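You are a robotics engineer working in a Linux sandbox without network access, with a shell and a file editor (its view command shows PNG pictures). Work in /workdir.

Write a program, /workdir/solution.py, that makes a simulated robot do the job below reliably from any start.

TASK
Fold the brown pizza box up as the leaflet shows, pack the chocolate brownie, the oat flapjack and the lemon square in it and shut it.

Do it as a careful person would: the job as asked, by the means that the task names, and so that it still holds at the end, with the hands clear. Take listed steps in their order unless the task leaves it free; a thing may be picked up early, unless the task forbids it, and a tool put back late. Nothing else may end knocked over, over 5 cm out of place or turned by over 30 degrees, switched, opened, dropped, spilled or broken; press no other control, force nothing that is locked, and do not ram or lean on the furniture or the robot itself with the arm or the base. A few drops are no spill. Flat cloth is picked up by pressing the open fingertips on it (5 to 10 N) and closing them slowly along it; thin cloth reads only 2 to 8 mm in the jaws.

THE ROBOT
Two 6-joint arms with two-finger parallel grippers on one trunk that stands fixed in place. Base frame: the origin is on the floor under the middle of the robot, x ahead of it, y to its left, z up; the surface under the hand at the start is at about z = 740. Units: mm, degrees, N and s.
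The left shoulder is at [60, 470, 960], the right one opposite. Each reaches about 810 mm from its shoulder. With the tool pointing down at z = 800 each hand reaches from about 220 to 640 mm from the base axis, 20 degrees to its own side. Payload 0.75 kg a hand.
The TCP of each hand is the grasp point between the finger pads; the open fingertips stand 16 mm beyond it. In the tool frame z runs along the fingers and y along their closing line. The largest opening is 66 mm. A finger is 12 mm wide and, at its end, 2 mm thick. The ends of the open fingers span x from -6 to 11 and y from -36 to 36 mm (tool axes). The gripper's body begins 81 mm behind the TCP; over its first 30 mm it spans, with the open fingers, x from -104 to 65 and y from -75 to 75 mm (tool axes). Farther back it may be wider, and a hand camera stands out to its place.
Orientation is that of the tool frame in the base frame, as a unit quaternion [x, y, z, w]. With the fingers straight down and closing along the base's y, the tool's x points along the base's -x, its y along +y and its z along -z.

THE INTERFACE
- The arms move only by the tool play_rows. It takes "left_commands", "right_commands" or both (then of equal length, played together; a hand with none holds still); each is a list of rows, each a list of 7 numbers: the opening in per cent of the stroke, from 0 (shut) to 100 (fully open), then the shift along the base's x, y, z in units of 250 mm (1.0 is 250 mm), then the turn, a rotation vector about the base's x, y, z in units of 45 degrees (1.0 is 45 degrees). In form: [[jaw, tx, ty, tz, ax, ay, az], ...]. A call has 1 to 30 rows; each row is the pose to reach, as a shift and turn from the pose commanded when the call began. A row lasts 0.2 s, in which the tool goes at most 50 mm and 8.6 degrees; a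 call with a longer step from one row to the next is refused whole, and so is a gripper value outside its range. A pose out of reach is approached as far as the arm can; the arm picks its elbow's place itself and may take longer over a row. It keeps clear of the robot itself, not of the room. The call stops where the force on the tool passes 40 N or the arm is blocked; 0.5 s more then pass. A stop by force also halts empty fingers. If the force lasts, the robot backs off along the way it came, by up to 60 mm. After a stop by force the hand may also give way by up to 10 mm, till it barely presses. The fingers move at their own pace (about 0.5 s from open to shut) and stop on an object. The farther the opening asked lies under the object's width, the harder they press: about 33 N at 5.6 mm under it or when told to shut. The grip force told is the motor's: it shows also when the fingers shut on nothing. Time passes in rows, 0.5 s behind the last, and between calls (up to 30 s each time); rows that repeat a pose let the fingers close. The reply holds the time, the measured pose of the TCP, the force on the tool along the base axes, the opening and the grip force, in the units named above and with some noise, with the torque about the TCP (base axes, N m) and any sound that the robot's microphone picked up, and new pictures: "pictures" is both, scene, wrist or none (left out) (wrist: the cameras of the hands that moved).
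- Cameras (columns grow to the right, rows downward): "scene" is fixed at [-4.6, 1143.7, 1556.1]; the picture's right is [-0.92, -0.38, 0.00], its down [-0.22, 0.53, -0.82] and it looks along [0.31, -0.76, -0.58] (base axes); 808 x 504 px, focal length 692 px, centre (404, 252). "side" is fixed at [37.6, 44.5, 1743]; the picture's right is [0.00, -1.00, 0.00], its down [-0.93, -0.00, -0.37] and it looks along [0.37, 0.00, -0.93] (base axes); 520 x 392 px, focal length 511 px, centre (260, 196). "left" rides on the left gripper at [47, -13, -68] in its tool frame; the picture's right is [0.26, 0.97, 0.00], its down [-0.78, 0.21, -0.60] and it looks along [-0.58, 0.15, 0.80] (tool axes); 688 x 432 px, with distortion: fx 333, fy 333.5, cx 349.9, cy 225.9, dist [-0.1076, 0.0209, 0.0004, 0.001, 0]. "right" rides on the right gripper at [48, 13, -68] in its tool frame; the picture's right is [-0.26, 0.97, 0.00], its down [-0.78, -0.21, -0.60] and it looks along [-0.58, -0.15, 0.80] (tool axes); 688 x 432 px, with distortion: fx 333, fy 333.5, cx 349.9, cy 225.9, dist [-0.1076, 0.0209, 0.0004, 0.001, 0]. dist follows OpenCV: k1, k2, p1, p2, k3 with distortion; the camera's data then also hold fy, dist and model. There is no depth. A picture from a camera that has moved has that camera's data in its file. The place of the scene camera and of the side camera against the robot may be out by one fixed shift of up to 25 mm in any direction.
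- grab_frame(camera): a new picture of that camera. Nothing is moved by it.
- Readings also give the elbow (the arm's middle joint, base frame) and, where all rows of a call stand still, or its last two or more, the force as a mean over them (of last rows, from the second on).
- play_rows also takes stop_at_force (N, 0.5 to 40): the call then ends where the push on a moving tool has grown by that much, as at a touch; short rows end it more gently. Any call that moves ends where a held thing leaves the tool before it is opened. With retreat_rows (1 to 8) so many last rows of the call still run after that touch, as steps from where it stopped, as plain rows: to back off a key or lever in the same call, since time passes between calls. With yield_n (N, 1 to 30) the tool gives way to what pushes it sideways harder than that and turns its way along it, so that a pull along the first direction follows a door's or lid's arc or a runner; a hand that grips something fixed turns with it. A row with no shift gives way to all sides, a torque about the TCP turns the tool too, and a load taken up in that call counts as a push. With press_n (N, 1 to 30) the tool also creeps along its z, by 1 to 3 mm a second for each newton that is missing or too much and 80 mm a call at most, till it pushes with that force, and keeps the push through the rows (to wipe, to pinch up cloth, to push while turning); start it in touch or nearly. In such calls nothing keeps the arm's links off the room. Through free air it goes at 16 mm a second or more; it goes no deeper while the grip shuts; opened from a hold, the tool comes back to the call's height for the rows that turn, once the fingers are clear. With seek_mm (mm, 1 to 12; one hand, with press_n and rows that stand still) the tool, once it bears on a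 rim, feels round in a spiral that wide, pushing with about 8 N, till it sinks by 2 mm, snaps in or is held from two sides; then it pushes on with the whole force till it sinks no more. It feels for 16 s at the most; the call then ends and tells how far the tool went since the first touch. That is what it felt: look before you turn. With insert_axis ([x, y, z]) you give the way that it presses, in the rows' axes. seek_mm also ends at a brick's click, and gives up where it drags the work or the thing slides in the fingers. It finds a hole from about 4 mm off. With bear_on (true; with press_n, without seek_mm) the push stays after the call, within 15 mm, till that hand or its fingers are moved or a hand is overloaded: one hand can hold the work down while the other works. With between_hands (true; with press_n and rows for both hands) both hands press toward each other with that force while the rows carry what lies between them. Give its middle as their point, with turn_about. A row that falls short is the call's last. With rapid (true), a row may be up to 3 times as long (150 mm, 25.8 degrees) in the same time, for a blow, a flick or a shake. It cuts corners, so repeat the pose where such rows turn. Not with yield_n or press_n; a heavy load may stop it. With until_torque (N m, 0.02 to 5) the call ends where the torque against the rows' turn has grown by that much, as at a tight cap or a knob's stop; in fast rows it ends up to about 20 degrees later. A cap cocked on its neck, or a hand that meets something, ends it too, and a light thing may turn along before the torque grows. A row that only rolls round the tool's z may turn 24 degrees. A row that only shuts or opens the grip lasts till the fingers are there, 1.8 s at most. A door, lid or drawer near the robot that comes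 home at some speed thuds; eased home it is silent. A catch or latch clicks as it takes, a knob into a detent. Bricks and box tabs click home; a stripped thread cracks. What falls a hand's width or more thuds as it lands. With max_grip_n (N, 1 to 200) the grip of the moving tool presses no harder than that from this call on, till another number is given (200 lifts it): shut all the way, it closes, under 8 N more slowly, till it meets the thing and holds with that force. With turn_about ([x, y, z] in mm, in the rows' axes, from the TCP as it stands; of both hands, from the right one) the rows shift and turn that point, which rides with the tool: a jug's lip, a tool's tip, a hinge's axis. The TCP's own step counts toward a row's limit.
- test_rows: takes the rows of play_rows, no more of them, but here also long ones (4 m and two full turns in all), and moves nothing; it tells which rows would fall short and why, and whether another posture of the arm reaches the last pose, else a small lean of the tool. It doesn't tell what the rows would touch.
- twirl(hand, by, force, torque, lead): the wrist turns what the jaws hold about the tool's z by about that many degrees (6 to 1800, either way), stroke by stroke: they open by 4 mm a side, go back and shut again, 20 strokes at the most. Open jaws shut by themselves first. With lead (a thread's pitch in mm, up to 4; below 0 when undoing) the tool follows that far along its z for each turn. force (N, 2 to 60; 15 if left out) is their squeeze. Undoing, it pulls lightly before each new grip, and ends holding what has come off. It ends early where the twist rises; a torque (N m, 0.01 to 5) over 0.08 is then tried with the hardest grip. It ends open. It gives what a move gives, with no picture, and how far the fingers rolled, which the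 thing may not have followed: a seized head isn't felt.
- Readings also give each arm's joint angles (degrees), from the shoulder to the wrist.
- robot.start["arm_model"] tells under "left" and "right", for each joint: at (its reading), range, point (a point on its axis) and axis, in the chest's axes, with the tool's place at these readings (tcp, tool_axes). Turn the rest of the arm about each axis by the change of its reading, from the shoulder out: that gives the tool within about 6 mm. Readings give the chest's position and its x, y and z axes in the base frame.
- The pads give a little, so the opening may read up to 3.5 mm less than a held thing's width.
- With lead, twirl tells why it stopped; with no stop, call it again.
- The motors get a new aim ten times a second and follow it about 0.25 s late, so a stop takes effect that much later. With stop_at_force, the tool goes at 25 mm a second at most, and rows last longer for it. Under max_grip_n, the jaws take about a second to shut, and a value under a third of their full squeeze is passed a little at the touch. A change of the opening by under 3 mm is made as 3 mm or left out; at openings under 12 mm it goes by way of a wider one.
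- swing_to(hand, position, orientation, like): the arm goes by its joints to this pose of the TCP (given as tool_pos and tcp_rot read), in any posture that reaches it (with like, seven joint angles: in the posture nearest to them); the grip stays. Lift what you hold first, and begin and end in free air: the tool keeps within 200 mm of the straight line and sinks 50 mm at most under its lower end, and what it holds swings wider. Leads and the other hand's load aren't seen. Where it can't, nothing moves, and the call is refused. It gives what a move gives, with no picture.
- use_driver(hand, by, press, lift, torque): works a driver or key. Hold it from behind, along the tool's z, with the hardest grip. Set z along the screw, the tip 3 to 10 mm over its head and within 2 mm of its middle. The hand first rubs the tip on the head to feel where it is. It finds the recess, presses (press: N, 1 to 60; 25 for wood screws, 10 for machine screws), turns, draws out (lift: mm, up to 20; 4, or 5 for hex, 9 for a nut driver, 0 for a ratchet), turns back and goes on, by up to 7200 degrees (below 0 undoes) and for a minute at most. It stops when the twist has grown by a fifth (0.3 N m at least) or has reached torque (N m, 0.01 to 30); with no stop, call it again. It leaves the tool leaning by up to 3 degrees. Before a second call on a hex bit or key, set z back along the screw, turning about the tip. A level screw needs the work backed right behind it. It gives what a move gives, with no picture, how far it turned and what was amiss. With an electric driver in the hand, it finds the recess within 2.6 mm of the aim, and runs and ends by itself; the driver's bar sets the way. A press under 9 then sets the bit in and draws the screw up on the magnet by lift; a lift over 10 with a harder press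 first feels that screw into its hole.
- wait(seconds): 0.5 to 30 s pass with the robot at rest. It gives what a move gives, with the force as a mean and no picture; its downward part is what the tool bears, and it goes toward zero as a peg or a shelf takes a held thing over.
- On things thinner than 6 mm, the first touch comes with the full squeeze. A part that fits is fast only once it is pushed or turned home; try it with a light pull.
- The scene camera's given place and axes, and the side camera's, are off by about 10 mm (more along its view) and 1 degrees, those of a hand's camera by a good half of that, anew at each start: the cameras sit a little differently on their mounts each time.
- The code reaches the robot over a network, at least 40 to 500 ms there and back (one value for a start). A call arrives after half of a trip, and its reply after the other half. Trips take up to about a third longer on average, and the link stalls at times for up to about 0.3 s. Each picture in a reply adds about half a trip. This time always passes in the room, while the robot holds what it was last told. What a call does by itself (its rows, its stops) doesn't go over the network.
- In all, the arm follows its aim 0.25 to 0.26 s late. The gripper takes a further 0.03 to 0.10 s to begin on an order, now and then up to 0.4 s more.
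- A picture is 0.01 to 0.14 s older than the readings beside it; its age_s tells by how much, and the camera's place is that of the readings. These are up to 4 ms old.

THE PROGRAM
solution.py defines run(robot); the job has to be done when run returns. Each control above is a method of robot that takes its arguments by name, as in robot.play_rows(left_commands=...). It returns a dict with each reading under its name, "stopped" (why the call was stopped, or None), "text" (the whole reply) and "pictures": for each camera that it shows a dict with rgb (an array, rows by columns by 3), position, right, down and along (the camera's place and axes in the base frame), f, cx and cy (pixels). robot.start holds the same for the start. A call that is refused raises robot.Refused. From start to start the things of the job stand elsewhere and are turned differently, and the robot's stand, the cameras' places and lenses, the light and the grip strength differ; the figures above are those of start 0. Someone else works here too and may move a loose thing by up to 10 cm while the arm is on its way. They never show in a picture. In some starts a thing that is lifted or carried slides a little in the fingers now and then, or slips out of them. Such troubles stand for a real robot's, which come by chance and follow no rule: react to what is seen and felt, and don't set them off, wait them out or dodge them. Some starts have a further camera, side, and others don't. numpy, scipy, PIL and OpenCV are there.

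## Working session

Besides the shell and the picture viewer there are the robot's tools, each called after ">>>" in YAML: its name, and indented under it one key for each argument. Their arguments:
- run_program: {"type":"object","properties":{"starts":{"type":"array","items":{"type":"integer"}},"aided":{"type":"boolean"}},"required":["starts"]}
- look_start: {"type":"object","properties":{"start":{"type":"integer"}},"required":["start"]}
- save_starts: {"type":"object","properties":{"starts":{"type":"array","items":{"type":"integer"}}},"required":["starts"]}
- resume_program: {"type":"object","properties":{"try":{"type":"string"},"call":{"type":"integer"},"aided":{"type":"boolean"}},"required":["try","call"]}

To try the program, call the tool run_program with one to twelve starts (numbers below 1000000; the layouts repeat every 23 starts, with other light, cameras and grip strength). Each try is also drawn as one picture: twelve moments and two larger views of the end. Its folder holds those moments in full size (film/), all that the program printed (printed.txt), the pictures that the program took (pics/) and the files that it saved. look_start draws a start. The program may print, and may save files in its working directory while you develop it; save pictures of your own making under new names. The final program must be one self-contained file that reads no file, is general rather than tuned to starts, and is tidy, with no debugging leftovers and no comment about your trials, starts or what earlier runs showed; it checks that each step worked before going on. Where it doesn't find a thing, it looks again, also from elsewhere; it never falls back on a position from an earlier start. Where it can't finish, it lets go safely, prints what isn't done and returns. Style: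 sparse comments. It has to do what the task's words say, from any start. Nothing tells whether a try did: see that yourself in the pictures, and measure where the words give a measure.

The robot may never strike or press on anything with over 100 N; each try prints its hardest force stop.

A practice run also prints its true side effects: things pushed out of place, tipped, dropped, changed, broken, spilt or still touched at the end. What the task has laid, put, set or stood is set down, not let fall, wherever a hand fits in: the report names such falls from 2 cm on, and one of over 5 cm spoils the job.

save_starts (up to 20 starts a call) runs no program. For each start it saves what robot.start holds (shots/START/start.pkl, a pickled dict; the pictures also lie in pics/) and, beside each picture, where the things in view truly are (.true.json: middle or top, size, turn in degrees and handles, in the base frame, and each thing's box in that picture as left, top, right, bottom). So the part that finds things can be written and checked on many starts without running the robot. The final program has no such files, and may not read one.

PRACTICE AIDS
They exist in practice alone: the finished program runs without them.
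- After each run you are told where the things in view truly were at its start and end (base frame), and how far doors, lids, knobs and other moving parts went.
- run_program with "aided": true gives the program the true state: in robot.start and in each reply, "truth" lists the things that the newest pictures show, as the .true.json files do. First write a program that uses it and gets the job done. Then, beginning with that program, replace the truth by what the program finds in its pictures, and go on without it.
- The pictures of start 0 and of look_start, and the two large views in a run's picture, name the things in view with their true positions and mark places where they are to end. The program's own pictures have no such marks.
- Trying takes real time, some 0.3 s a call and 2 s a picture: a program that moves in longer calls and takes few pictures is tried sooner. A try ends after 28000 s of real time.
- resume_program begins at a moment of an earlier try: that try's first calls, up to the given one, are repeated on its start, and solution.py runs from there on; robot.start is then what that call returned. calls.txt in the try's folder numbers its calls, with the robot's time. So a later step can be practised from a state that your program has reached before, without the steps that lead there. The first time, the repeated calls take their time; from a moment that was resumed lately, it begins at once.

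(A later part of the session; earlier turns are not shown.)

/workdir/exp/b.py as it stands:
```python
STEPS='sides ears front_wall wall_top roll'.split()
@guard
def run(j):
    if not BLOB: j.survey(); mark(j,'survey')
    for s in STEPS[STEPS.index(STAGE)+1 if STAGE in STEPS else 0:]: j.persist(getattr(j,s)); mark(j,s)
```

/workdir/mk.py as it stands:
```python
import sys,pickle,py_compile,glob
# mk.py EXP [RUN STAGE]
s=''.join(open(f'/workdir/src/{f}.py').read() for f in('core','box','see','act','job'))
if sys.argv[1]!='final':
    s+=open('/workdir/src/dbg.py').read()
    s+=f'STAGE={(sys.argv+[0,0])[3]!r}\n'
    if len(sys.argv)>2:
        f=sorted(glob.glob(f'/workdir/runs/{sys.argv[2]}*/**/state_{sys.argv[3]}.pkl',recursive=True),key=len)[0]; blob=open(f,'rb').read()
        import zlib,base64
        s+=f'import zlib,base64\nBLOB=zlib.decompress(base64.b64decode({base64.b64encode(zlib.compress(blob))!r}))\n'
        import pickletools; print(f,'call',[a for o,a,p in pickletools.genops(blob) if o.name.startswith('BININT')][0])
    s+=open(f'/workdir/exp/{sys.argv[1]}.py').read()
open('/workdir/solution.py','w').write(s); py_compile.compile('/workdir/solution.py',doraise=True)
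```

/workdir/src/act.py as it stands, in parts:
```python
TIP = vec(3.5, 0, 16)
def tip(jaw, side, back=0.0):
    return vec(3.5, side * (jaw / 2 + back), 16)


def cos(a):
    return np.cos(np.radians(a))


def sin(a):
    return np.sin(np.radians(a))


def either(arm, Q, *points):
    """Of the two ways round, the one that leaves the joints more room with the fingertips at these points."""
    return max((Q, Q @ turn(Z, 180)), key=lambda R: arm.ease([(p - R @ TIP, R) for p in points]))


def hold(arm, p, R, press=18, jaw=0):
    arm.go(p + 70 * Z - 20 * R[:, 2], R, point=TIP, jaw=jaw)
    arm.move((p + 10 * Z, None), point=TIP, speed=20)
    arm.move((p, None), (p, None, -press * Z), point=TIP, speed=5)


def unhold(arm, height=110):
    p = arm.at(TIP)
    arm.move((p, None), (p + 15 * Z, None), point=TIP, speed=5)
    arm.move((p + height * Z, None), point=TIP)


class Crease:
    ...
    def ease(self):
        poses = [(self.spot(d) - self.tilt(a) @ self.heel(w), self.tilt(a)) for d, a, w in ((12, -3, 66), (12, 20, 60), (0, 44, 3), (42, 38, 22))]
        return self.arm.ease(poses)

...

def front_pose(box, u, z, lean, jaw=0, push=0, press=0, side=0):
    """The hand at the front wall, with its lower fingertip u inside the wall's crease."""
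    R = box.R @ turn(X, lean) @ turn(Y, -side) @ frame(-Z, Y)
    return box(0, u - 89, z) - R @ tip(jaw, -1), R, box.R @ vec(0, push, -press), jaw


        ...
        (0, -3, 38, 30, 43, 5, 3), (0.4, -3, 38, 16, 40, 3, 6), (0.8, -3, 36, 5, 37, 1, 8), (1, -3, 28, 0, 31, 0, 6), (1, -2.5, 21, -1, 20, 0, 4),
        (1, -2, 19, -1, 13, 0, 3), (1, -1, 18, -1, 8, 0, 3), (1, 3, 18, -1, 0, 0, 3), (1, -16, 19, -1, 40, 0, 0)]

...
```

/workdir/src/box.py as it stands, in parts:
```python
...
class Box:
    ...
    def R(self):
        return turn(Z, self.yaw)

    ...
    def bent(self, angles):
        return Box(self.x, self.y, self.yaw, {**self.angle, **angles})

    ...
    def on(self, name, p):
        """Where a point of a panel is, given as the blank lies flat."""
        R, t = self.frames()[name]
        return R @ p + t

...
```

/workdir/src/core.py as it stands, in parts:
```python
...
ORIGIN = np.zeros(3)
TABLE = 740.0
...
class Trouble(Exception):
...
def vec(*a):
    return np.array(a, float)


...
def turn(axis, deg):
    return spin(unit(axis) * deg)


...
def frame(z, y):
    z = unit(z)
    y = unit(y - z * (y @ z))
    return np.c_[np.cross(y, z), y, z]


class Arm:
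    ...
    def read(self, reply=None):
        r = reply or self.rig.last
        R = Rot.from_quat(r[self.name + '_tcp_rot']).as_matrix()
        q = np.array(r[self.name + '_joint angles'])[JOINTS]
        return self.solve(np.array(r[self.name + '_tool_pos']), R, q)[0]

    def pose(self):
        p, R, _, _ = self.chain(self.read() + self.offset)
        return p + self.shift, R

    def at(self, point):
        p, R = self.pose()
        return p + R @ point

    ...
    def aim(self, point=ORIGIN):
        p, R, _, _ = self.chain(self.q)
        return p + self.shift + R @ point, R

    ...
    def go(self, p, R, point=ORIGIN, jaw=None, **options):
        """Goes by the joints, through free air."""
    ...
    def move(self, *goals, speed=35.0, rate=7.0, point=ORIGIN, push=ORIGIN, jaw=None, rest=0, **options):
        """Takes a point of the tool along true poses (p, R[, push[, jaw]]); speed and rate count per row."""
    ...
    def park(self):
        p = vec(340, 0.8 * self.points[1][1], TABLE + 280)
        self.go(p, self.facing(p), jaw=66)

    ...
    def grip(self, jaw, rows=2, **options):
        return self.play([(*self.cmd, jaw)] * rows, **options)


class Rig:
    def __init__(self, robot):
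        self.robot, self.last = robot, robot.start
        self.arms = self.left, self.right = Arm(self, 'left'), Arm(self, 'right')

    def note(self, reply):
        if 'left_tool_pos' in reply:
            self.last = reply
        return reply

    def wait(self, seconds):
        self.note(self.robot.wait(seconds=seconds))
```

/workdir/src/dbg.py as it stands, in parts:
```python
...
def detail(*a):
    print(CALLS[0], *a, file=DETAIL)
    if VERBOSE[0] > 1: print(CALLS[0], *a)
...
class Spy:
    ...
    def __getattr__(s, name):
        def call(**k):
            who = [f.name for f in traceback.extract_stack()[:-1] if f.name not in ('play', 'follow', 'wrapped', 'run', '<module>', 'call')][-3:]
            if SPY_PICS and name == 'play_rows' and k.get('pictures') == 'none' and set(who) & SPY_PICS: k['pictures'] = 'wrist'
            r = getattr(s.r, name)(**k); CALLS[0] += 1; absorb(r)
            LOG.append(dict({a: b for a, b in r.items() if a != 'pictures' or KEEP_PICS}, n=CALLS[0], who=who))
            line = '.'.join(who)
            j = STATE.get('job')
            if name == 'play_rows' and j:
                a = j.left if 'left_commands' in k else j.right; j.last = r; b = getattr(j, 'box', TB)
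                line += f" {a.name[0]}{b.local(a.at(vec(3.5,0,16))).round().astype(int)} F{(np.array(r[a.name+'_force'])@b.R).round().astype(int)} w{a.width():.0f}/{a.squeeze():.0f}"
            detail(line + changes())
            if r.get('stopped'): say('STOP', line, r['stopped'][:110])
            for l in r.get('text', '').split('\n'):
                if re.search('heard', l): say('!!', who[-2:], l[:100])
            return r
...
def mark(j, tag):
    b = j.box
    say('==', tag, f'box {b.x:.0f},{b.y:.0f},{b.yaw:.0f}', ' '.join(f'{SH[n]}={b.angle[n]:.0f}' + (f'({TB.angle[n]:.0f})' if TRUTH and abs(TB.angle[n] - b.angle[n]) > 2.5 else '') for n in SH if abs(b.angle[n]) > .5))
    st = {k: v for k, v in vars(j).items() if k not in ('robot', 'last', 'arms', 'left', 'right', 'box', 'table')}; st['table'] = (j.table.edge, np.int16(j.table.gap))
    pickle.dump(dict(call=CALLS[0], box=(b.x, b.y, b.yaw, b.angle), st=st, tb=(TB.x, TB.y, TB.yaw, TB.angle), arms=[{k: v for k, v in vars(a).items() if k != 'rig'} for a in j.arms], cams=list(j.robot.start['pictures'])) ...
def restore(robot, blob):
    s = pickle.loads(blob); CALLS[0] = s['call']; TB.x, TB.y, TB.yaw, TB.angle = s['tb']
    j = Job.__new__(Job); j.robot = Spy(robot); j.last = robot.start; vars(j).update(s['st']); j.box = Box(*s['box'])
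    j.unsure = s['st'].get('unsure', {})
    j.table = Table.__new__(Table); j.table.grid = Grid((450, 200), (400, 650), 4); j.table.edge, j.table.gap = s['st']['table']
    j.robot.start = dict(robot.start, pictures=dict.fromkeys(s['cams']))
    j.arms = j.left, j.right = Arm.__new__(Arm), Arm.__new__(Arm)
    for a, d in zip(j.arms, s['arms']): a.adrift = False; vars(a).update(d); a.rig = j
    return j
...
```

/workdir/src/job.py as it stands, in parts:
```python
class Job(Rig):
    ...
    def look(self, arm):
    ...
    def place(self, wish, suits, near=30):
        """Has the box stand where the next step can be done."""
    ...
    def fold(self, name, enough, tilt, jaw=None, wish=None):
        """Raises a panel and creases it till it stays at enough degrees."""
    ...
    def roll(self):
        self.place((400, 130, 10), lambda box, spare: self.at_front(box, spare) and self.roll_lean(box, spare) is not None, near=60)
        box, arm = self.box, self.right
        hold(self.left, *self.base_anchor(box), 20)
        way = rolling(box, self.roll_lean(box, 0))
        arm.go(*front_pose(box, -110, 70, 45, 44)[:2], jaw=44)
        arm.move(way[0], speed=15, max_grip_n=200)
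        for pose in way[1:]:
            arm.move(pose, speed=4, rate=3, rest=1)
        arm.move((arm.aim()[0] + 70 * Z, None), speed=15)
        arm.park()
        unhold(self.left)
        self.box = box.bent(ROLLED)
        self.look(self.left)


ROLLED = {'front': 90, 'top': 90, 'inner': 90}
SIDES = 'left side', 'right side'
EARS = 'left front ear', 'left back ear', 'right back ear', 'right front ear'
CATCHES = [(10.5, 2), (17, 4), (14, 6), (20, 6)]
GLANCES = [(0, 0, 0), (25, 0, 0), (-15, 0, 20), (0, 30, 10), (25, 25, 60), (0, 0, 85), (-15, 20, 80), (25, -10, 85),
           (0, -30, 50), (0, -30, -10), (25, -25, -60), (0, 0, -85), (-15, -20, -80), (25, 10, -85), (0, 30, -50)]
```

```bash
cd /workdir; grep -v -E 'look\.|snap|hold\.|land\.|slide' runs/080_start16/detail.txt | cut -c1-130 | head -30
```

```text
260 see 1.04 401,132,10 
264 persist.roll.go r[  -2 -184   83] F[-8 -4  2] w44/0
265 persist.roll.move r[   0 -137   28] F[-10  -7   8] w44/1 FW=47 WT=71 IW=17
266 persist.roll.move r[   0 -109   38] F[-8 -7  6] w44/0 FW=79 WT=69 RFE=95
267 persist.roll.move r[ -6 -89  51] F[-3 -2 -3] w44/0 FW=74 WT=63 RFE=90
268 persist.roll.move r[ -6 -81  54] F[-8 -9  3] w44/0 FW=84 WT=56 RFE=92
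269 persist.roll.move r[ -4 -75  52] F[-12 -15   6] w44/2 FW=91 WT=52 LFE=106 RFE=101
270 persist.roll.move r[ -3 -73  46] F[ -8 -10   6] w44/1 RS=84 WT=61 IW=23 LFE=108 RFE=103
271 persist.roll.move r[ -1 -72  45] F[-11 -14  12] w41/0 RS=85 WT=58 IW=38 LFE=106
272 persist.roll.move r[ -2 -75  30] F[ 0 -1  4] w36/0 T 401,127,10 LS=88 RS=88 FW=89 WT=80 IW=50 LFE=92 RFE=92
273 persist.roll.move r[ -5 -77  18] F[-7 -8  4] w31/1 LS=90 RS=90 WT=96 IW=52 LFE=90 RFE=90
274 persist.roll.move r[ -4 -81  16] F[-2 -2  9] w22/16 IW=63
275 persist.roll.move r[ -4 -83  17] F[ 7 10  1] w18/24 LS=89 RS=89 FW=90 WT=78 IW=87 RFE=90
276 persist.roll.move r[ -3 -87  17] F[ 8 12  2] w8/21 WT=70 IW=110
277 persist.roll.move r[ -3 -87  17] F[7 9 1] w8/21
278 persist.roll.move r[  0 -85  21] F[ 3  4 -3] w40/0 IW=108
279 persist.roll.move r[  0 -86  83] F[ 0  2 -6] w40/0
280 roll.park.go r[-151 -490  263] F[8 1 2] w66/0
286 see 1.05 403,132,10 WT=90(70) IW=90(108)
286 == roll box 403,132,10 LS=88 RS=88 FW=89 WT=90(70) IW=90(108) LFE=91 RFE=88 LBE=91 RBE=92
```

```bash
cd /workdir; cat > exp/c.py <<'E'
@guard
def run(j):
    L=j.left; b=j.box; p=b(0,-84,53); Q=either(L,b.R@frame(-Z,X),p)
    hold(L,p,Q,6)
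    for f in(10,14,18,22,26):
        r=L.move((p,None),point=TIP,push=-f*Z,speed=3,rest=2)
        if 'heard' in r['text']: print({k:v for k,v in r.items() if 'heard' in k or 'sound' in k})
    unhold(L); j.look(L); mark(j,'roll')
E
python3 mk.py c 080_start16 roll
```

```text
/workdir/runs/080_start16/state_roll.pkl call 286
```

>>> resume_program:
  try: "080_start16"
  call: 286
  aided: true

```text
start 16: the program ran to its end; ended at 883 s after 15 calls; force stops 0; side effects: none; picture: runs/081_start16/film.png
truly, at the start (base frame, mm): brown pizza box middle [361.0, 100.0, 741.0], turned -25.0 degrees; chocolate brownie middle [534.0, -275.0, 758.0], turned -6.0 degrees; brown pizza box inside top [362.0, 102.0, 743.0], turned -25.0 degrees; oat flapjack middle [551.0, -197.0, 757.0], turned -16.0 degrees; lemon square middle [568.0, -118.0, 757.0], turned -9.0 degrees; brown pizza box front wall middle [313.0, -2.0, 741.0], turned to -0.0 degrees (shut 90.0, open 0.0); brown pizza box wall top middle [301.0, -27.0, 741.0], turned to -0.0 degrees (shut 90.0, open 0.0); brown pizza box right side middle [459.0, 54.0, 741.0], turned to 0.0 degrees (shut 90.0, open 0.0); brown pizza box left side middle [263.0, 147.0, 741.0], turned to 0.0 degrees (shut 90.0, open 0.0); brown pizza box inner wall middle [290.0, -51.0, 741.0], turned to 0.0 degrees (shut 90.0, open 0.0); brown pizza box right front ear middle [410.0, -49.0, 741.0], turned to -0.0 degrees (shut 90.0, open 0.0); brown pizza box left front ear middle [214.0, 43.0, 741.0], turned to -0.0 degrees (shut 90.0, open 0.0); brown pizza box back wall middle [409.0, 203.0, 741.0], turned to -0.0 degrees (shut 90.0, open 0.0); brown pizza box right back ear middle [507.0, 156.0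, 741.0], turned to 0.0 degrees (shut 90.0, open 0.0); brown pizza box left back ear middle [311.0, 248.0, 741.0], turned to 0.0 degrees (shut 90.0, open 0.0); brown pizza box lid middle [455.0, 301.0, 741.0], turned to 0.0 degrees (shut 90.0, open 0.0)
truly, at the end (base frame, mm): brown pizza box middle [401.0, 127.0, 741.0], turned 10.0 degrees; chocolate brownie middle [534.0, -275.0, 758.0], turned -6.0 degrees; brown pizza box inside top [401.0, 129.0, 743.0], turned 10.0 degrees; oat flapjack middle [551.0, -197.0, 757.0], turned -16.0 degrees; lemon square middle [568.0, -118.0, 757.0], turned -9.0 degrees; brown pizza box left back ear middle [329.0, 201.0, 766.0], turned to 91.0 degrees (shut 90.0, open 0.0); brown pizza box right back ear middle [443.0, 221.0, 766.0], turned to 90.0 degrees (shut 90.0, open 0.0); brown pizza box back wall middle [381.0, 238.0, 741.0], turned to 0.0 degrees (shut 90.0, open 0.0); brown pizza box lid middle [363.0, 345.0, 741.0], turned to -0.0 degrees (shut 90.0, open 0.0); brown pizza box left lid wing middle [265.0, 331.0, 742.0], turned to 0.0 degrees (shut 90.0, open 0.0); brown pizza box right lid wing middle [459.0, 365.0, 742.0], turned to 0.0 degrees (shut 90.0, open 0.0); brown pizza box left side middle [318.0, 112.0, 766.0], turned to 88.3 degrees (shut 90.0, open 0.0); brown pizza box right side middle [484.0, 142.0, 766.0], turned to 88.3 degrees (shut 90.0, open 0.0); brown pizza box lid flap middle [345.0, 447.0, 742.0], turned to 0.0 degrees (shut 90.0, open 0.0); brown pizza box wall top middle [416.0, 42.0, 791.0], turned to 70.3 degrees (shut 90.0, open 0.0); brown pizza box inner wall middle [415.0, 46.0, 768.0], turned to 106.8 degrees (shut 90.0, open 0.0)
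truly, parts that move: brown pizza box front wall turns from 90 (shut) to 0 (open) degrees: -0 at the start, -0 to 91.4 on the way, 89.6 at the end; brown pizza box wall top turns from 90 (shut) to 0 (open) degrees: -0 at the start, -0 to 96.3 on the way, 70.3 at the end; brown pizza box right side turns from 90 (shut) to 0 (open) degrees: 0 at the start, 0 to 89.9 on the way, 88.3 at the end; brown pizza box left side turns from 90 (shut) to 0 (open) degrees: 0 at the start, 0 to 89.9 on the way, 88.3 at the end; brown pizza box inner wall turns from 90 (shut) to 0 (open) degrees: 0 at the start, 0 to 109.8 on the way, 106.8 at the end; brown pizza box right front ear turns from 90 (shut) to 0 (open) degrees: -0 at the start, -0 to 102.8 on the way, 89.6 at the end; brown pizza box left front ear turns from 90 (shut) to 0 (open) degrees: -0 at the start, -0 to 108.5 on the way, 89.6 at the end; brown pizza box back wall turns from 90 (shut) to 0 (open) degrees: -0 at the start, -0.5 to -0 on the way, 0 at the end
301 see 1.08 402,131,10 WT=90(70) IW=90(107)
301 == roll box 402,131,10 LS=88 RS=88 FW=89 WT=90(70) IW=90(107) LFE=91 RFE=88 LBE=91 RBE=92
```

```bash
cd /workdir; grep -v -E 'look\.|snap|land\.|slide' runs/081_start16/detail.txt | cut -c1-130 | head -30
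```

```text
287 _run_code.hold.go l[  7 -65 154] F[-7 11 -1] w0/0 T 401,127,10 LS=88 RS=88 FW=90 WT=70 IW=108 LFE=90 RFE=90 LBE=91 RBE=90
288 _run_code.hold.go l[  0 -83 141] F[-7 12 -1] w0/0
289 _run_code.hold.move l[  0 -85  62] F[ 1 -2  2] w0/0
290 _run_code.hold.move l[  0 -85  54] F[ 1 -2 14] w0/0
291 _run_module_as_main._run_code.move l[  0 -85  54] F[ 2 -1 19] w0/0
292 _run_module_as_main._run_code.move l[  0 -85  54] F[-3  7 21] w0/0 IW=107
293 _run_module_as_main._run_code.move l[  0 -85  54] F[-4  8 24] w0/0
294 _run_module_as_main._run_code.move l[  0 -85  54] F[ 1 -2 31] w0/0 WT=71
295 _run_module_as_main._run_code.move l[  0 -85  54] F[-5  7 31] w0/0
296 _run_code.unhold.move l[  0 -84  65] F[ 0 -1 -5] w0/0
297 _run_code.unhold.move l[  1 -85 159] F[ 3 -1 -4] w0/0
301 see 1.08 402,131,10 WT=90(70) IW=90(107)
301 == roll box 402,131,10 LS=88 RS=88 FW=89 WT=90(70) IW=90(107) LFE=91 RFE=88 LBE=91 RBE=92
```

```bash
cd /workdir; grep -l -i click runs/*/printed.txt; for f in $(grep -l -i click runs/*/printed.txt | head -4); do echo == $f; grep -i -B5 -A3 -m2 click $f | cut -c1-200 | head -24; done
```

```text
runs/046_start17/printed.txt
== runs/046_start17/printed.txt
4  box 383,127,5 LS=89 RS=89 FW=90 WT=77 IW=102 LBE=76 RBE=76
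!! 7 heard: click, click
8 press 5 l[ -1 -83  52] F[ 0  1 12] w0/23 WT=81 IW=98
80.6 98.5 88.7
t: 662.9
--
right_joint angles: [45.1, 7.0, 0.0, 99.4, 0.5, 74.5, 46.3]
right_elbow: [128.0, -402.1, 1250.0]
left joints allow a turn about the tool's z of: [140.0, -200.0]
chest position: [-0.2, -0.1, 960.1]
chest axes: [[1.0, 0.0, 0.0002], [0.0, 1.0, 0.0], [-0.0002, 0.0, 1.0]]
heard: click, click
10 press 10 l[ -1 -84  52] F[ 2 -3 18] w0/23
81.2 97.9 88.7
12 press 15 l[ -2 -84  52] F[ 1 -1 20] w0/23 box 384,127,5 WT=83 IW=96
```

```bash
cd /workdir; grep -v -E '^(t:|left|right|chest|heard|stopped|[0-9.]+ [0-9.]+ )' runs/046_start17/printed.txt | cut -c1-150 | head -20; ls runs | sed -n 40,50p | tr '\n' ' '; for r in 044 045; do echo == $r; cut -c1-150 runs/${r}_start17/printed.txt | tail -22; done
```

```text
4  box 383,127,5 LS=89 RS=89 FW=90 WT=77 IW=102 LBE=76 RBE=76
!! 7 heard: click, click
8 press 5 l[ -1 -83  52] F[ 0  1 12] w0/23 WT=81 IW=98
10 press 10 l[ -1 -84  52] F[ 2 -3 18] w0/23
12 press 15 l[ -2 -84  52] F[ 1 -1 20] w0/23 box 384,127,5 WT=83 IW=96
14 press 20 l[ -1 -83  51] F[-7 10 23] w0/24 WT=90 IW=89
16 press 25 l[ -1 -83  51] F[ 0 -1 32] w0/23 WT=91 IW=88
19 up l[ -2 -81 106] F[-1  1 -5] w0/23 box 384,126,5
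21  box 384,126,5 LS=89 RS=89 FW=89 WT=91 IW=88 LBE=76 RBE=76
039_start17 040_start17 041_start17 042_start17 043_start17 044_start17 045_start17 046_start17 047_start17 048_start17 049_start17 == 044
4  box 383,124,5 LS=88 RS=88 FW=90 WT=70 IW=108 LFE=90 RFE=90 LBE=76 RBE=76
8 press 5 l[  0 -85  53] F[ 2 -2 16] w0/18 box 383,124,5 z2 t1 BW=-1
10 press 10 l[  1 -84  54] F[-6  8 17] w0/18 box 383,124,5 BW=-0
12 press 15 l[  1 -84  54] F[-4  6 21] w0/18
14 press 20 l[  1 -84  53] F[-4  7 26] w0/18 IW=107
16 press 25 l[  1 -84  53] F[ 2 -2 34] w0/18
19 up l[  0 -84 110] F[ 0  0 -5] w0/18
21  box 383,124,5 LS=88 RS=88 FW=90 WT=70 IW=107 LFE=90 RFE=90 LBE=76 RBE=76
== 045
4  box 383,124,5 LS=88 RS=88 FW=90 WT=70 IW=107 LBE=76 RBE=76
7 down l[  0 -86  14] F[ 3 -2  3] w30/0
9 grip 12 press 0 l[ -1 -87   8] F[-3  3  1] w11/9 box 383,127,5 IW=108
69.6 108.3 89.8
11 grip 12 press 8 l[ -1 -88   7] F[ 1 -1 12] w9/12 box 382,128,5 WT=76 IW=104
75.8 104.5 89.8
13 grip 12 press 16 l[ -1 -88   3] F[-2  3 20] w9/12 WT=77 IW=103
77.1 103.2 89.7
15 grip 20 press 16 l[ -1 -88   3] F[-2  3 24] w9/22
77.1 103.2 89.7
17 grip 20 press 24 l[ -1 -88   3] F[-7 11 30] w9/22
77.1 103.2 89.7
19 grip 8 press 10 l[ -2 -88   3] F[ 3 -5  7] w9/22 box 383,128,5
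77.2 103.2 89.7
21 grip 200 press 5 l[ -1 -88   3] F[ 2 -2  0] w8/22 box 383,127,5
77.1 103.3 89.7
23 open l[  0 -89   8] F[-4  6 -1] w30/0 IW=102
26 up l[ -1 -87  93] F[ 0  0 -5] w30/0
28  box 383,127,5 LS=89 RS=89 FW=90 WT=77 IW=102 LBE=76 RBE=76
```

```bash
cd /workdir; python3 - <<'E'
s=open('src/act.py').read()
s=s.replace("(1, -2, 19, -1, 13, 0, 3), (1, -1, 18, -1, 8, 0, 3), (1, 3, 18, -1, 0, 0, 3), (1, -16, 19, -1, 40, 0, 0)]","(1, -2, 19, -1, 14, 0, 2), (1, -5, 7, -1, 23, 0, 0), (1, 3.5, 6, -1, 0, 0, 0), (1, -12, 8, -1, 32, 0, 0)]")
s=s.replace('''def front_pose(''','''def pinch_wall(arm, box, x):
    """Squeezes the doubled front wall at its foot, which brings the tabs over their slots."""
    p = box(x, -85.5, 6)
    arm.go(p + 80 * Z, either(arm, box.R @ frame(-Z, Y), p, p + 80 * Z), point=TIP, jaw=34)
    arm.move((p, None), point=TIP, speed=12)
    arm.grip(0, rows=4, max_grip_n=200)
    arm.move((p, None, -10 * Z), point=TIP, rest=2)
    arm.move((p, None, ORIGIN, 34), (p + 80 * Z, None), point=TIP, speed=15)


def front_pose(''')
open('src/act.py','w').write(s)
s=open('src/core.py').read()
s=s.replace("        self.robot, self.last = robot, robot.start\n","        self.robot, self.last, self.clicks = robot, robot.start, 0\n")
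s=s.replace("""            self.last = reply
""","""            self.last = reply
        self.clicks += sum(line.count('click') for line in reply['text'].splitlines() if line.startswith('heard'))
""")
open('src/core.py','w').write(s)
s=open('src/job.py').read()
s=s.replace('''        self.box = box.bent(ROLLED)
        self.look(self.left)
''','''        self.box = box.bent(ROLLED)
        self.look(self.left)

    def latch(self):
        for x in (0, 46, -46, 0):
            p = self.box(x, -84, 53)
            hold(self.left, p, either(self.left, self.box.R @ frame(-Z, X), p, p + 70 * Z), 24)
            self.wait(3)
            unhold(self.left, 70)
            if self.clicks >= 2:
                return
            pinch_wall(self.left, self.box, x)
        raise Trouble('the tabs do not click')
''')
open('src/job.py','w').write(s)
s=open('src/dbg.py').read()
s=s.replace("    j.unsure = s['st'].get('unsure', {})\n","    j.unsure = s['st'].get('unsure', {}); j.clicks = s['st'].get('clicks', 0)\n")
s=s.replace("('play', 'follow', 'wrapped', 'run', '<module>', 'call')","('play', 'follow', 'wrapped', 'run', '<module>', 'call', '_run_code', '_run_module_as_main', 'persist')")
s=s.replace("r['stopped'][:110])","r['stopped'][:90])")
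open('src/dbg.py','w').write(s)
E
sed -i "s/wall_top roll'/wall_top roll latch'/" exp/b.py
cat > d.sh <<'E'
#!/bin/bash
# d.sh RUN [from] [to]
f=$(ls -d /workdir/runs/$1* | head -1); [ -d /workdir/runs/$1 ] && f=/workdir/runs/$1
awk -v a=${2:-0} -v b=${3:-99999} '$1>=a && $1<=b' $f/detail.txt | grep -v -E "${SKIP:-look\.|snap|hold\.|land\.|slide|park|sync}" | cut -c1-${W:-130}
E
chmod +x d.sh; python3 mk.py b 079_start16 wall_top
```

```text
/workdir/runs/079_start16/state_wall_top.pkl call 250
```

>>> resume_program:
  try: "079_start16"
  call: 250
  aided: true

```text
start 16: the program ran to its end; ended at 910 s after 56 calls; force stops 0; side effects: none; picture: runs/082_start16/film.png
truly, at the start (base frame, mm): brown pizza box middle [361.0, 100.0, 741.0], turned -25.0 degrees; chocolate brownie middle [534.0, -275.0, 758.0], turned -6.0 degrees; brown pizza box inside top [362.0, 102.0, 743.0], turned -25.0 degrees; oat flapjack middle [551.0, -197.0, 757.0], turned -16.0 degrees; lemon square middle [568.0, -118.0, 757.0], turned -9.0 degrees; brown pizza box front wall middle [313.0, -2.0, 741.0], turned to -0.0 degrees (shut 90.0, open 0.0); brown pizza box wall top middle [301.0, -27.0, 741.0], turned to -0.0 degrees (shut 90.0, open 0.0); brown pizza box right side middle [459.0, 54.0, 741.0], turned to 0.0 degrees (shut 90.0, open 0.0); brown pizza box left side middle [263.0, 147.0, 741.0], turned to 0.0 degrees (shut 90.0, open 0.0); brown pizza box inner wall middle [290.0, -51.0, 741.0], turned to 0.0 degrees (shut 90.0, open 0.0); brown pizza box right front ear middle [410.0, -49.0, 741.0], turned to -0.0 degrees (shut 90.0, open 0.0); brown pizza box left front ear middle [214.0, 43.0, 741.0], turned to -0.0 degrees (shut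 90.0, open 0.0); brown pizza box back wall middle [409.0, 203.0, 741.0], turned to -0.0 degrees (shut 90.0, open 0.0); brown pizza box right back ear middle [507.0, 156.0, 741.0], turned to 0.0 degrees (shut 90.0, open 0.0); brown pizza box left back ear middle [311.0, 248.0, 741.0], turned to 0.0 degrees (shut 90.0, open 0.0); brown pizza box lid middle [455.0, 301.0, 741.0], turned to 0.0 degrees (shut 90.0, open 0.0)
truly, at the end (base frame, mm): brown pizza box middle [401.0, 130.0, 742.0], turned 10.0 degrees; chocolate brownie middle [534.0, -275.0, 758.0], turned -6.0 degrees; brown pizza box inside top [400.0, 132.0, 743.0], turned 10.0 degrees; oat flapjack middle [551.0, -197.0, 757.0], turned -16.0 degrees; lemon square middle [568.0, -118.0, 757.0], turned -9.0 degrees; brown pizza box wall top middle [415.0, 45.0, 790.0], turned to 90.1 degrees (shut 90.0, open 0.0); brown pizza box right front ear middle [469.0, 55.0, 766.0], turned to 89.6 degrees (shut 90.0, open 0.0); brown pizza box inner wall middle [414.0, 49.0, 766.0], turned to 89.1 degrees (shut 90.0, open 0.0); brown pizza box front wall middle [416.0, 42.0, 766.0], turned to 89.4 degrees (shut 90.0, open 0.0); brown pizza box right side middle [484.0, 144.0, 766.0], turned to 89.2 degrees (shut 90.0, open 0.0); brown pizza box left front ear middle [361.0, 36.0, 766.0], turned to 89.6 degrees (shut 90.0, open 0.0); brown pizza box left side middle [318.0, 116.0, 766.0], turned to 89.2 degrees (shut 90.0, open 0.0); brown pizza box right back ear middle [443.0, 224.0, 766.0], turned to 89.9 degrees (shut 90.0, open 0.0); brown pizza box left back ear middle [330.0, 205.0, 766.0], turned to 90.9 degrees (shut 90.0, open 0.0); brown pizza box back wall middle [382.0, 242.0, 742.0], turned to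 -0.2 degrees (shut 90.0, open 0.0); white serving board middle [551.0, -197.0, 744.0], turned -12.0 degrees
truly, parts that move: brown pizza box front wall turns from 90 (shut) to 0 (open) degrees: -0 at the start, -0 to 91.5 on the way, 89.4 at the end; brown pizza box wall top turns from 90 (shut) to 0 (open) degrees: -0 at the start, -0 to 96.2 on the way, 90.1 at the end; brown pizza box right side turns from 90 (shut) to 0 (open) degrees: 0 at the start, 0 to 90 on the way, 89.2 at the end; brown pizza box left side turns from 90 (shut) to 0 (open) degrees: 0 at the start, 0 to 90 on the way, 89.2 at the end; brown pizza box inner wall turns from 90 (shut) to 0 (open) degrees: 0 at the start, 0 to 109.1 on the way, 89.1 at the end; brown pizza box right front ear turns from 90 (shut) to 0 (open) degrees: -0 at the start, -0 to 102.9 on the way, 89.6 at the end; brown pizza box left front ear turns from 90 (shut) to 0 (open) degrees: -0 at the start, -0 to 109.6 on the way, 89.6 at the end; brown pizza box back wall turns from 90 (shut) to 0 (open) degrees: -0 at the start, -0.7 to -0 on the way, -0.2 at the end
260 see 1.02 401,132,10 
286 see 1.04 402,132,10 WT=90(70) IW=90(108)
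286 == roll box 402,132,10 LS=88 RS=88 FW=89 WT=90(70) IW=90(108) LFE=91 RFE=88 LBE=91 RBE=92
303 !! ['hold', 'move'] heard: click, click
306 == latch box 402,132,10 LS=88 RS=88 FW=89 WT=90 IW=90 LFE=91 RFE=88 LBE=91 RBE=92
```

```bash
cd /workdir; SKIP='look\.|snap|park' ./d.sh 082 271
```

```text
271 roll.move r[ -2 -71  45] F[-12 -15  13] w41/0 RS=85 WT=57 IW=39 LFE=107 RFE=102
272 roll.move r[ -4 -74  27] F[ 1 -1  6] w37/4 LS=88 RS=88 FW=88 WT=83 IW=50 LFE=90 RFE=90
273 roll.move r[ -4 -78  19] F[-11 -14   4] w30/1 LS=90 RS=90 WT=96 IW=54
274 roll.move r[ -3 -80  18] F[ 3  5 11] w23/14 FW=90 IW=62
275 roll.move r[ -3 -82  18] F[-1  0 -2] w18/24 LS=89 RS=89 WT=82 IW=83
276 roll.move r[ -1 -80   5] F[2 5 4] w23/4 T 401,127,10 FW=89 WT=86 IW=77
277 roll.move r[ -1 -87   6] F[-5 -4 -4] w8/28 FW=90 WT=71 IW=109
278 roll.move r[  0 -87   7] F[ 4  6 -5] w32/0 WT=70
279 roll.move r[  0 -87  73] F[ 1  0 -4] w32/0
281 roll.unhold.move l[-1 25 15] F[ 4 -4 -6] w0/3 IW=108
282 roll.unhold.move l[  0  25 110] F[ 0  0 -5] w0/3
286 see 1.04 402,132,10 WT=90(70) IW=90(108)
286 == roll box 402,132,10 LS=88 RS=88 FW=89 WT=90(70) IW=90(108) LFE=91 RFE=88 LBE=91 RBE=92
287 latch.hold.go l[  6 -65 155] F[-7 11 -1] w0/8
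288 latch.hold.go l[  0 -85 141] F[ 1 -2  2] w0/8
289 latch.hold.move l[ -1 -84  61] F[ 1 -2  2] w0/8
290 latch.hold.move l[  0 -85  53] F[ 1  0 31] w0/7
291 latch.wait WT=71 IW=107
292 latch.unhold.move l[  0 -85  65] F[ 1 -1 -5] w0/8
293 latch.unhold.move l[  0 -85 121] F[ 1 -1 -4] w0/8
294 latch.pinch_wall.go l[  0 -82  91] F[ 0 -1  3] w34/0
295 latch.pinch_wall.go l[  0 -85  83] F[ 1 -1  2] w34/0
296 latch.pinch_wall.move l[ -1 -85   5] F[ 1 -2  2] w34/0
297 latch.pinch_wall.grip l[ -1 -85   4] F[-2  4  3] w8/34 T 401,129,10 WT=73
298 latch.pinch_wall.move l[  0 -85   3] F[-2  3 14] w8/33
299 latch.pinch_wall.move l[ -1 -85  82] F[ 1 -2 -5] w34/0 T 400,131,10 WT=74 IW=104
300 latch.hold.go l[ 35 -85 129] F[-8 10 -1] w0/26
301 latch.hold.go l[ 47 -84 140] F[-11  14  -1] w0/26
302 latch.hold.move l[ 46 -84  61] F[ 3 -2  3] w0/26
303 latch.hold.move l[ 47 -83  51] F[-5  7 28] w0/26 WT=90 IW=89
303 !! ['hold', 'move'] heard: click, click
304 latch.wait
305 latch.unhold.move l[ 47 -82  62] F[ 2 -2 -5] w0/26 T 401,130,10
306 latch.unhold.move l[ 48 -82 118] F[ 1 -1 -4] w0/26
306 == latch box 402,132,10 LS=88 RS=88 FW=89 WT=90 IW=90 LFE=91 RFE=88 LBE=91 RBE=92
```

```bash
cd /workdir; python3 - <<'E'
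s=open('src/act.py').read()
i=s.index('def pinch_wall'); k=s.index('def front_pose')
s=s[:i]+'''def pinch_wall(arm, box, x, grip):
    """Squeezes the doubled front wall and strokes it downward, which draws the tabs into their slots."""
    p = box(x, -85, 17)
    arm.go(p + 75 * Z, either(arm, box.R @ frame(-Z, Y), p, p + 75 * Z), point=TIP, jaw=34)
    arm.move((p, None), point=TIP, speed=12)
    arm.grip(0, rows=5, max_grip_n=grip)
    arm.move((p - 4 * Z, None, -16 * Z), point=TIP, speed=2, rest=1)
    arm.move((p - 14 * Z, None, -18 * Z), point=TIP, speed=2, rest=2)
    arm.move((p - 10 * Z, None, -4 * Z), (p - 10 * Z, None, ORIGIN, 34), (p + 75 * Z, None), point=TIP, speed=15)


'''+s[k:]
s=s.replace("(1, -2, 19, -1, 14, 0, 2), (1, -5, 7, -1, 23, 0, 0), (1, 3.5, 6, -1, 0, 0, 0), (1, -12, 8, -1, 32, 0, 0)]","(1, -2, 19, -1, 14, 0, 2), (1, -5, 10, -1, 23, 0, 0), (1, 3.5, 9, -1, 0, 0, 0), (1, 3.5, 5, -1, 0, 0, 14), (1, -12, 8, -1, 32, 0, 0)]")
open('src/act.py','w').write(s)
s=open('src/job.py').read()
i=s.index('    def latch'); k=s.index("ROLLED = ")
s=s[:i]+'''    def latch(self):
        for x, grip in ((0, 14), (0, 200), (46, 20), (-46, 20), (0, 200)):
            pinch_wall(self.left, self.box, x, grip)
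            p = self.box(x, -84, 53)
            hold(self.left, p, either(self.left, self.box.R @ frame(-Z, X), p, p + 70 * Z), 24)
            self.wait(3)
            unhold(self.left, 70)
            if self.clicks >= 2:
                return
        raise Trouble('the tabs do not click')


'''+s[k:]
open('src/job.py','w').write(s)
E
python3 mk.py b 080_start16 roll
```

```text
/workdir/runs/080_start16/state_roll.pkl call 286
```

>>> resume_program:
  try: "080_start16"
  call: 286
  aided: true

```text
start 16: the program ran to its end; ended at 886 s after 13 calls; force stops 0; side effects: none; picture: runs/083_start16/film.png
truly, at the start (base frame, mm): brown pizza box middle [361.0, 100.0, 741.0], turned -25.0 degrees; chocolate brownie middle [534.0, -275.0, 758.0], turned -6.0 degrees; brown pizza box inside top [362.0, 102.0, 743.0], turned -25.0 degrees; oat flapjack middle [551.0, -197.0, 757.0], turned -16.0 degrees; lemon square middle [568.0, -118.0, 757.0], turned -9.0 degrees; brown pizza box front wall middle [313.0, -2.0, 741.0], turned to -0.0 degrees (shut 90.0, open 0.0); brown pizza box wall top middle [301.0, -27.0, 741.0], turned to -0.0 degrees (shut 90.0, open 0.0); brown pizza box right side middle [459.0, 54.0, 741.0], turned to 0.0 degrees (shut 90.0, open 0.0); brown pizza box left side middle [263.0, 147.0, 741.0], turned to 0.0 degrees (shut 90.0, open 0.0); brown pizza box inner wall middle [290.0, -51.0, 741.0], turned to 0.0 degrees (shut 90.0, open 0.0); brown pizza box right front ear middle [410.0, -49.0, 741.0], turned to -0.0 degrees (shut 90.0, open 0.0); brown pizza box left front ear middle [214.0, 43.0, 741.0], turned to -0.0 degrees (shut 90.0, open 0.0); brown pizza box back wall middle [409.0, 203.0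, 741.0], turned to -0.0 degrees (shut 90.0, open 0.0); brown pizza box right back ear middle [507.0, 156.0, 741.0], turned to 0.0 degrees (shut 90.0, open 0.0); brown pizza box left back ear middle [311.0, 248.0, 741.0], turned to 0.0 degrees (shut 90.0, open 0.0); brown pizza box lid middle [455.0, 301.0, 741.0], turned to 0.0 degrees (shut 90.0, open 0.0)
truly, at the end (base frame, mm): brown pizza box middle [401.0, 130.0, 742.0], turned 10.0 degrees; chocolate brownie middle [534.0, -275.0, 758.0], turned -6.0 degrees; brown pizza box inside top [401.0, 131.0, 743.0], turned 10.0 degrees; oat flapjack middle [551.0, -197.0, 757.0], turned -16.0 degrees; lemon square middle [568.0, -118.0, 757.0], turned -9.0 degrees; brown pizza box wall top middle [416.0, 45.0, 790.0], turned to 90.3 degrees (shut 90.0, open 0.0); brown pizza box inner wall middle [415.0, 49.0, 766.0], turned to 88.9 degrees (shut 90.0, open 0.0); brown pizza box front wall middle [416.0, 41.0, 766.0], turned to 89.4 degrees (shut 90.0, open 0.0); brown pizza box right front ear middle [470.0, 54.0, 766.0], turned to 89.6 degrees (shut 90.0, open 0.0); brown pizza box left front ear middle [361.0, 36.0, 766.0], turned to 89.6 degrees (shut 90.0, open 0.0); brown pizza box right side middle [485.0, 144.0, 766.0], turned to 89.2 degrees (shut 90.0, open 0.0); brown pizza box left side middle [318.0, 115.0, 766.0], turned to 89.2 degrees (shut 90.0, open 0.0); brown pizza box right back ear middle [444.0, 224.0, 766.0], turned to 89.9 degrees (shut 90.0, open 0.0); brown pizza box left back ear middle [331.0, 204.0, 766.0], turned to 90.9 degrees (shut 90.0, open 0.0); brown pizza box back wall middle [382.0, 241.0, 742.0], turned to -0.2 degrees (shut 90.0, open 0.0); white serving board middle [551.0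, -197.0, 744.0], turned -12.0 degrees
truly, parts that move: brown pizza box front wall turns from 90 (shut) to 0 (open) degrees: -0 at the start, -0 to 89.8 on the way, 89.4 at the end; brown pizza box wall top turns from 90 (shut) to 0 (open) degrees: -0 at the start, -0 to 90.3 on the way, 90.3 at the end; brown pizza box right side turns from 90 (shut) to 0 (open) degrees: 0 at the start, 0 to 89.2 on the way, 89.2 at the end; brown pizza box left side turns from 90 (shut) to 0 (open) degrees: 0 at the start, 0 to 89.2 on the way, 89.2 at the end; brown pizza box inner wall turns from 90 (shut) to 0 (open) degrees: 0 at the start, 0 to 108 on the way, 88.9 at the end; brown pizza box right front ear turns from 90 (shut) to 0 (open) degrees: -0 at the start, -0 to 89.6 on the way, 89.6 at the end; brown pizza box left front ear turns from 90 (shut) to 0 (open) degrees: -0 at the start, -0 to 89.6 on the way, 89.6 at the end; brown pizza box back wall turns from 90 (shut) to 0 (open) degrees: -0 at the start, -0.5 to -0 on the way, -0.2 at the end
291 !! ['pinch_wall', 'move'] heard: click, click
299 == latch box 403,132,10 LS=88 RS=88 FW=89 WT=90 IW=90 LFE=91 RFE=88 LBE=91 RBE=92
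```

```bash
cd /workdir; SKIP='look\.|snap|park|\.go' ./d.sh 083
```

```text
288 latch.pinch_wall.move l[ -1 -85  16] F[ 1 -1  3] w34/0
289 latch.pinch_wall.grip l[ -2 -84  12] F[-5  9  3] w8/23 T 400,130,10 WT=73
290 latch.pinch_wall.move l[ -2 -84  12] F[-3  6 23] w8/23 T 401,129,9 WT=75 IW=106
291 latch.pinch_wall.move l[ -1 -85   3] F[ 0  2 29] w9/14 T 401,129,10 WT=81 IW=99
291 !! ['pinch_wall', 'move'] heard: click, click
292 latch.pinch_wall.move l[  0 -84  89] F[ 2 -3 -5] w34/0 T 401,130,10
295 latch.hold.move l[  1 -84  61] F[ 1 -2  3] w0/2
296 latch.hold.move l[  1 -83  51] F[-1 -1 30] w0/2 LS=89 RS=89 WT=90 IW=89
297 latch.wait
298 latch.unhold.move l[  2 -82  62] F[ 1 -1 -6] w0/2
299 latch.unhold.move l[  3 -82 117] F[ 2 -1 -5] w0/1
299 == latch box 403,132,10 LS=88 RS=88 FW=89 WT=90 IW=90 LFE=91 RFE=88 LBE=91 RBE=92
```

```bash
cd /workdir; cut -c1-190 runs/068_start17/printed.txt; ls runs/068_start17/film | tr '\n' ' '
```

```text
4  box 433,95,-5 LS=90 RS=90 FW=89 WT=93 IW=86 FL=50 LW=90 RW=96 LFE=90 LBE=90 RBE=90
8 hold r[  1 -83  54] F[-1 -3 23] w0/24 BW=41
12 push 152 l[  1 -44 121] F[-10   7   0] w1/0 BW=90 LID=62
15 alone l[  1 -45 121] F[-8  6  0] w1/0 box 433,94,-5
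19 on flap r[  1 -92  92] F[1 2 3] w33/0 LID=71 FL=52
tool x [-0.  -1.   0.2]
23 stop l[ -2 108   1] F[-13   6  28] w59/0
25 tuck 70 70 f0.6 want [  0. -89.  86.] L [ -1. 104.   1.] r[  0 -95  81] F[-5 -8  3] w33/0 box 432,98,-5 LID=74
27 tuck 70 78 f1.8 want [ -0. -86.  83.] L [-1. 96.  1.] r[  1 -95  78] F[-5 -9  4] w33/0 box 431,107,-6 FL=54
29 tuck 70 86 f3.6 want [ -0. -82.  81.] L [-2. 96.  1.] r[  0 -84  77] F[ -6 -11   3] w33/1 box 432,107,-6 LID=73 FL=82
31 tuck 70 94 f4.3 want [ -0. -78.  80.] L [-2. 96.  1.] r[  1 -81  76] F[ -8 -15   6] w34/2 LID=77 FL=80
33 tuck 72 101 f5.1 want [  0. -76.  73.] L [-2. 96.  1.] r[  7 -82  71] F[ -6 -18   8] w34/3 FW=90 FL=81
35 tuck 72 101 f6.0 want [  0. -76.  73.] L [-1. 96.  1.] r[  0 -75  71] F[ -5 -12   4] w31/1 box 431,107,-6 FW=89 LID=73 FL=104
37 tuck 72 101 f5.9 want [  0. -76.  73.] L [-1. 96.  1.] r[ -1 -75  71] F[ 3 -3  2] w31/1
39 tuck 75 101 f5.7 want [ -0. -77.  64.] L [-1. 96.  1.] r[ -2 -75  62] F[ 3 -3  4] w31/2 LID=77 FL=106
41 tuck 78 101 f5.4 want [ -0. -77.  55.] L [-1. 96.  1.] r[ -2 -76  53] F[ 2 -4  4] w31/2 LID=80
43 tuck 80 100 f5.1 want [  0. -78.  50.] L [-1. 96.  1.] r[ -2 -77  49] F[ 3 -2  6] w31/2 LID=82 FL=104
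45 off r[ -3 -42  86] F[ 5 10 13] w50/0 box 431,105,-6 BW=87 LID=83 FL=98
47 down r[ -2 -43  86] F[ 3  8 20] w49/0 box 430,105,-6 z0 t1
49 down r[ -1 -42  86] F[-7 -4 27] w49/0 FL=100
52 up r[ -1 -80 108] F[ 7  8 -5] w52/0 box 426,78,-4 WT=94 IW=85 BW=86 LID=81 FL=91
55  box 426,78,-4 LS=90 RS=90 FW=89 WT=94 IW=85 BW=86 LID=81 FL=91 LW=90 RW=96 LFE=90 LBE=89 RBE=89
58  box 426,78,-4 LS=90 RS=90 FW=89 WT=94 IW=85 BW=86 LID=81 FL=91 LW=90 RW=96 LFE=90 LBE=89 RBE=89
61  box 426,78,-4 LS=90 RS=90 FW=89 WT=94 IW=85 BW=86 LID=81 FL=91 LW=90 RW=96 LFE=90 LBE=89 RBE=89
00_1127s.png 01_1129s.png 02_1129s.png 03_1206s.png 04_1206s.png 05_1213s.png 06_1213s.png 07_1244s.png 08_1244s.png 09_1275s.png 10_1275s.png 11_1275s.png 
```

```bash
cd /workdir; cat >> src/act.py <<'E'


def lid_pose(box, angle, side, gap=0.0):
    """Where shut fingers stand to bear the lid from behind at this angle from the table."""
    lean = np.interp(angle, (100, 180), (42, 15))
    R = box.R @ turn(X, -lean) @ frame(-Z, side * X)
    shape, up, away = box.bent({'back': min(angle, 90), 'lid': max(angle - 90, 0)}), -R[:, 2], box.R @ vec(0, cos(lean), -sin(lean))
    if angle < 90 - lean:
        p = shape.on('lid', vec(0, 306.5, 0)) - min(angle, 25) * up + (6 + gap) * away
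        p = p + up * max(0, TABLE + 6 - p[2]) / up[2]
    else:
        p = shape.on('lid', vec(0, np.interp(angle, (100, 180), (281.5, 298)), -gap - 6 * abs(sin(angle + lean))))
    return p - R @ TIP, R


def lid_way(arm, box):
    return max((arm.ease([lid_pose(box, angle, side) for angle in (0, 30, 60, 90, 120, 152)]), side) for side in (1, -1))


def push_lid(arm, box, end):
    """Gets behind the lid and takes it up to this angle from the table; returns the way round that the hand is."""
    side, start = lid_way(arm, box)[1], box.angle['back'] + box.angle['lid']
    p, R = lid_pose(box, start, side, 25)
    arm.go(p - 50 * R[:, 2] + 90 * Z, R, jaw=0)
    arm.move((p - 50 * R[:, 2], R), (p, R), speed=20, max_grip_n=200)
    arm.move(*[lid_pose(box, angle, side) for angle in np.arange(start, start + 12, 1.5)], speed=6)
    arm.move(*[lid_pose(box, angle, side) for angle in np.linspace(start + 12, end, int(end - start) // 4)], rest=1)
    return side


def flap_spot(box, lid, flap, gap=0.0):
    return box.bent({'back': 90, 'lid': lid, 'flap': flap}).on('flap', vec(0, 334, -gap))


def tucking(box, lean=44):
    return box.R @ turn(X, lean) @ frame(-Z, Y)


def backstop(box):
    return box(0, 93.5, 1), box.R @ turn(X, -17) @ frame(-Z, Y)
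E
python3 - <<'E'
s=open('/workdir/src/job.py').read()
k=s.index("\nROLLED = ")
s=s[:k]+'''    def lid_edges(self):
        for name in WINGS:
            self.fold(name, 88, 44, 16, (self.box.x, 150, 0))
        self.fold('flap', 40, 6, wish=(self.box.x, 150, 0))

    def top_anchor(self, box):
        p = box(0, -83, 54)
        return p, either(self.right, box.R @ turn(X, 38) @ frame(-Z, X), p, p + 70 * Z)

    def at_lid(self, box, spare):
        """Whether the hands can raise and shut the lid here."""
        (p, R), (q, S) = self.top_anchor(box), backstop(box)
        tuck = [(flap_spot(box, 62, 104) - tucking(box) @ tip(32, -1), tucking(box)), (box(0, -56, 51) - tucking(box, 24) @ tip(54, 1), tucking(box, 24))]
        return (box.x > max(self.table.edge + 90, 350) + spare and min(self.right.ease([(p - R @ TIP, R)]), self.right.ease(tuck)) > spare / 2
                and lid_way(self.left, box)[0] > spare / 2 and self.left.ease([(q - S @ TIP, S)]) > 0)

    def back_wall(self):
        for _ in range(3):
            if self.box.angle['back'] > 30:
                return
            self.place((400, 110, 0), self.at_lid, near=80)
            box, arm = self.box, self.left
            hold(self.right, *self.top_anchor(box))
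            self.unsure = {'back': (0, 75), 'lid': (-6, 30)}
            side = push_lid(arm, box, 100)
            self.wait(25)
            p, R = lid_pose(box, 38, side, 25)
            arm.move(*[lid_pose(box, angle, side) for angle in np.linspace(95, 42, 10)], (p, R), (p - 50 * R[:, 2], R), (p - 50 * R[:, 2] + 100 * Z, R))
            unhold(self.right)
            self.right.park()
            self.box = box.bent({'back': 42})
            self.look(arm)
        raise Trouble('the back wall does not come up')

    def shut(self):
        self.place((400, 110, 0), self.at_lid, near=150)
        box, left, right = self.box, self.left, self.right
        hold(right, *self.top_anchor(box))
        self.unsure = {'back': (20, 90), 'lid': (0, 90)}
        push_lid(left, box, 148)
        p, R = right.pose()
        right.move((p, R), (p - 15 * R[:, 2], R), speed=5)
        right.move((box(0, -135, 95), R), point=TIP)
        low, high, flap = tip(32, -1), tip(32, 1), box.angle['flap']
        right.go(flap_spot(box, 58, flap, 45) - 30 * box.R @ Y, tucking(box), point=low, jaw=32)
        right.move((flap_spot(box, 58, flap, 12), None), point=low, speed=15)
        right.move((flap_spot(box, 58, flap), None), (flap_spot(box, 62, flap + 4), None, -2 * Z), point=low, speed=5, rest=1)
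        p, R = backstop(box)
        left.move((left.aim(TIP)[0] + 50 * Z, None), point=TIP, speed=15)
        left.go(box(0, 125, 150), either(left, R, p, p + 150 * Z), point=TIP)
        left.move((box(0, 110, 12), None), point=TIP, speed=20)
        left.move((p + 4 * Z, None), (p, None), (p, None, -20 * Z), point=TIP, speed=5, rest=1)
        force, back = 0.0, box.R @ Y
        for lid, angle in [(62, a) for a in np.linspace(flap + 14, 103, 5)] + [(62, 103)] * 2 + [(lid, 103) for lid in (66, 70, 74, 77, 79)]:
            goal = flap_spot(box, lid, angle)
            right.move((goal, None), point=low, push=(force + 4 * (angle - flap) / (103 - flap)) * back - 2 * Z, speed=5, rest=1)
            force = np.clip(force + 0.25 * (goal - right.at(low)) @ back, -2, 9)
        p = right.at(high)
        right.move(*[(p - tucking(box, lean) @ tip(jaw, 1), tucking(box, lean), -2 * Z, jaw) for lean, jaw in ((36, 34), (28, 42), (24, 54))], speed=4, rate=3)
        p = box(0, -56, 51)
        right.move((p, None, -4 * Z), (p, None, -10 * Z), point=tip(54, 1), speed=4, rest=1)
        self.wait(25)
        right.move((p, None), (p + 15 * Z, None), point=tip(54, 1), speed=5)
        right.move((p + 110 * Z, None), point=tip(54, 1))
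        left.move((left.at(TIP), None), (box(0, 110, 10), None), (box(0, 125, 130), None), point=TIP, speed=12)
        right.park()
        self.box = box.bent({'back': 90, 'lid': 90, 'flap': 90})
        self.look(left)

'''+s[k:]
s=s.replace("EARS = ","WINGS = 'left wing', 'right wing'\nEARS = ")
open('/workdir/src/job.py','w').write(s)
E
sed -i "s/roll latch'/roll latch lid_edges back_wall shut'/" exp/b.py; python3 mk.py b 083_start16 latch
```

```text
/workdir/runs/083_start16/state_latch.pkl call 299
```

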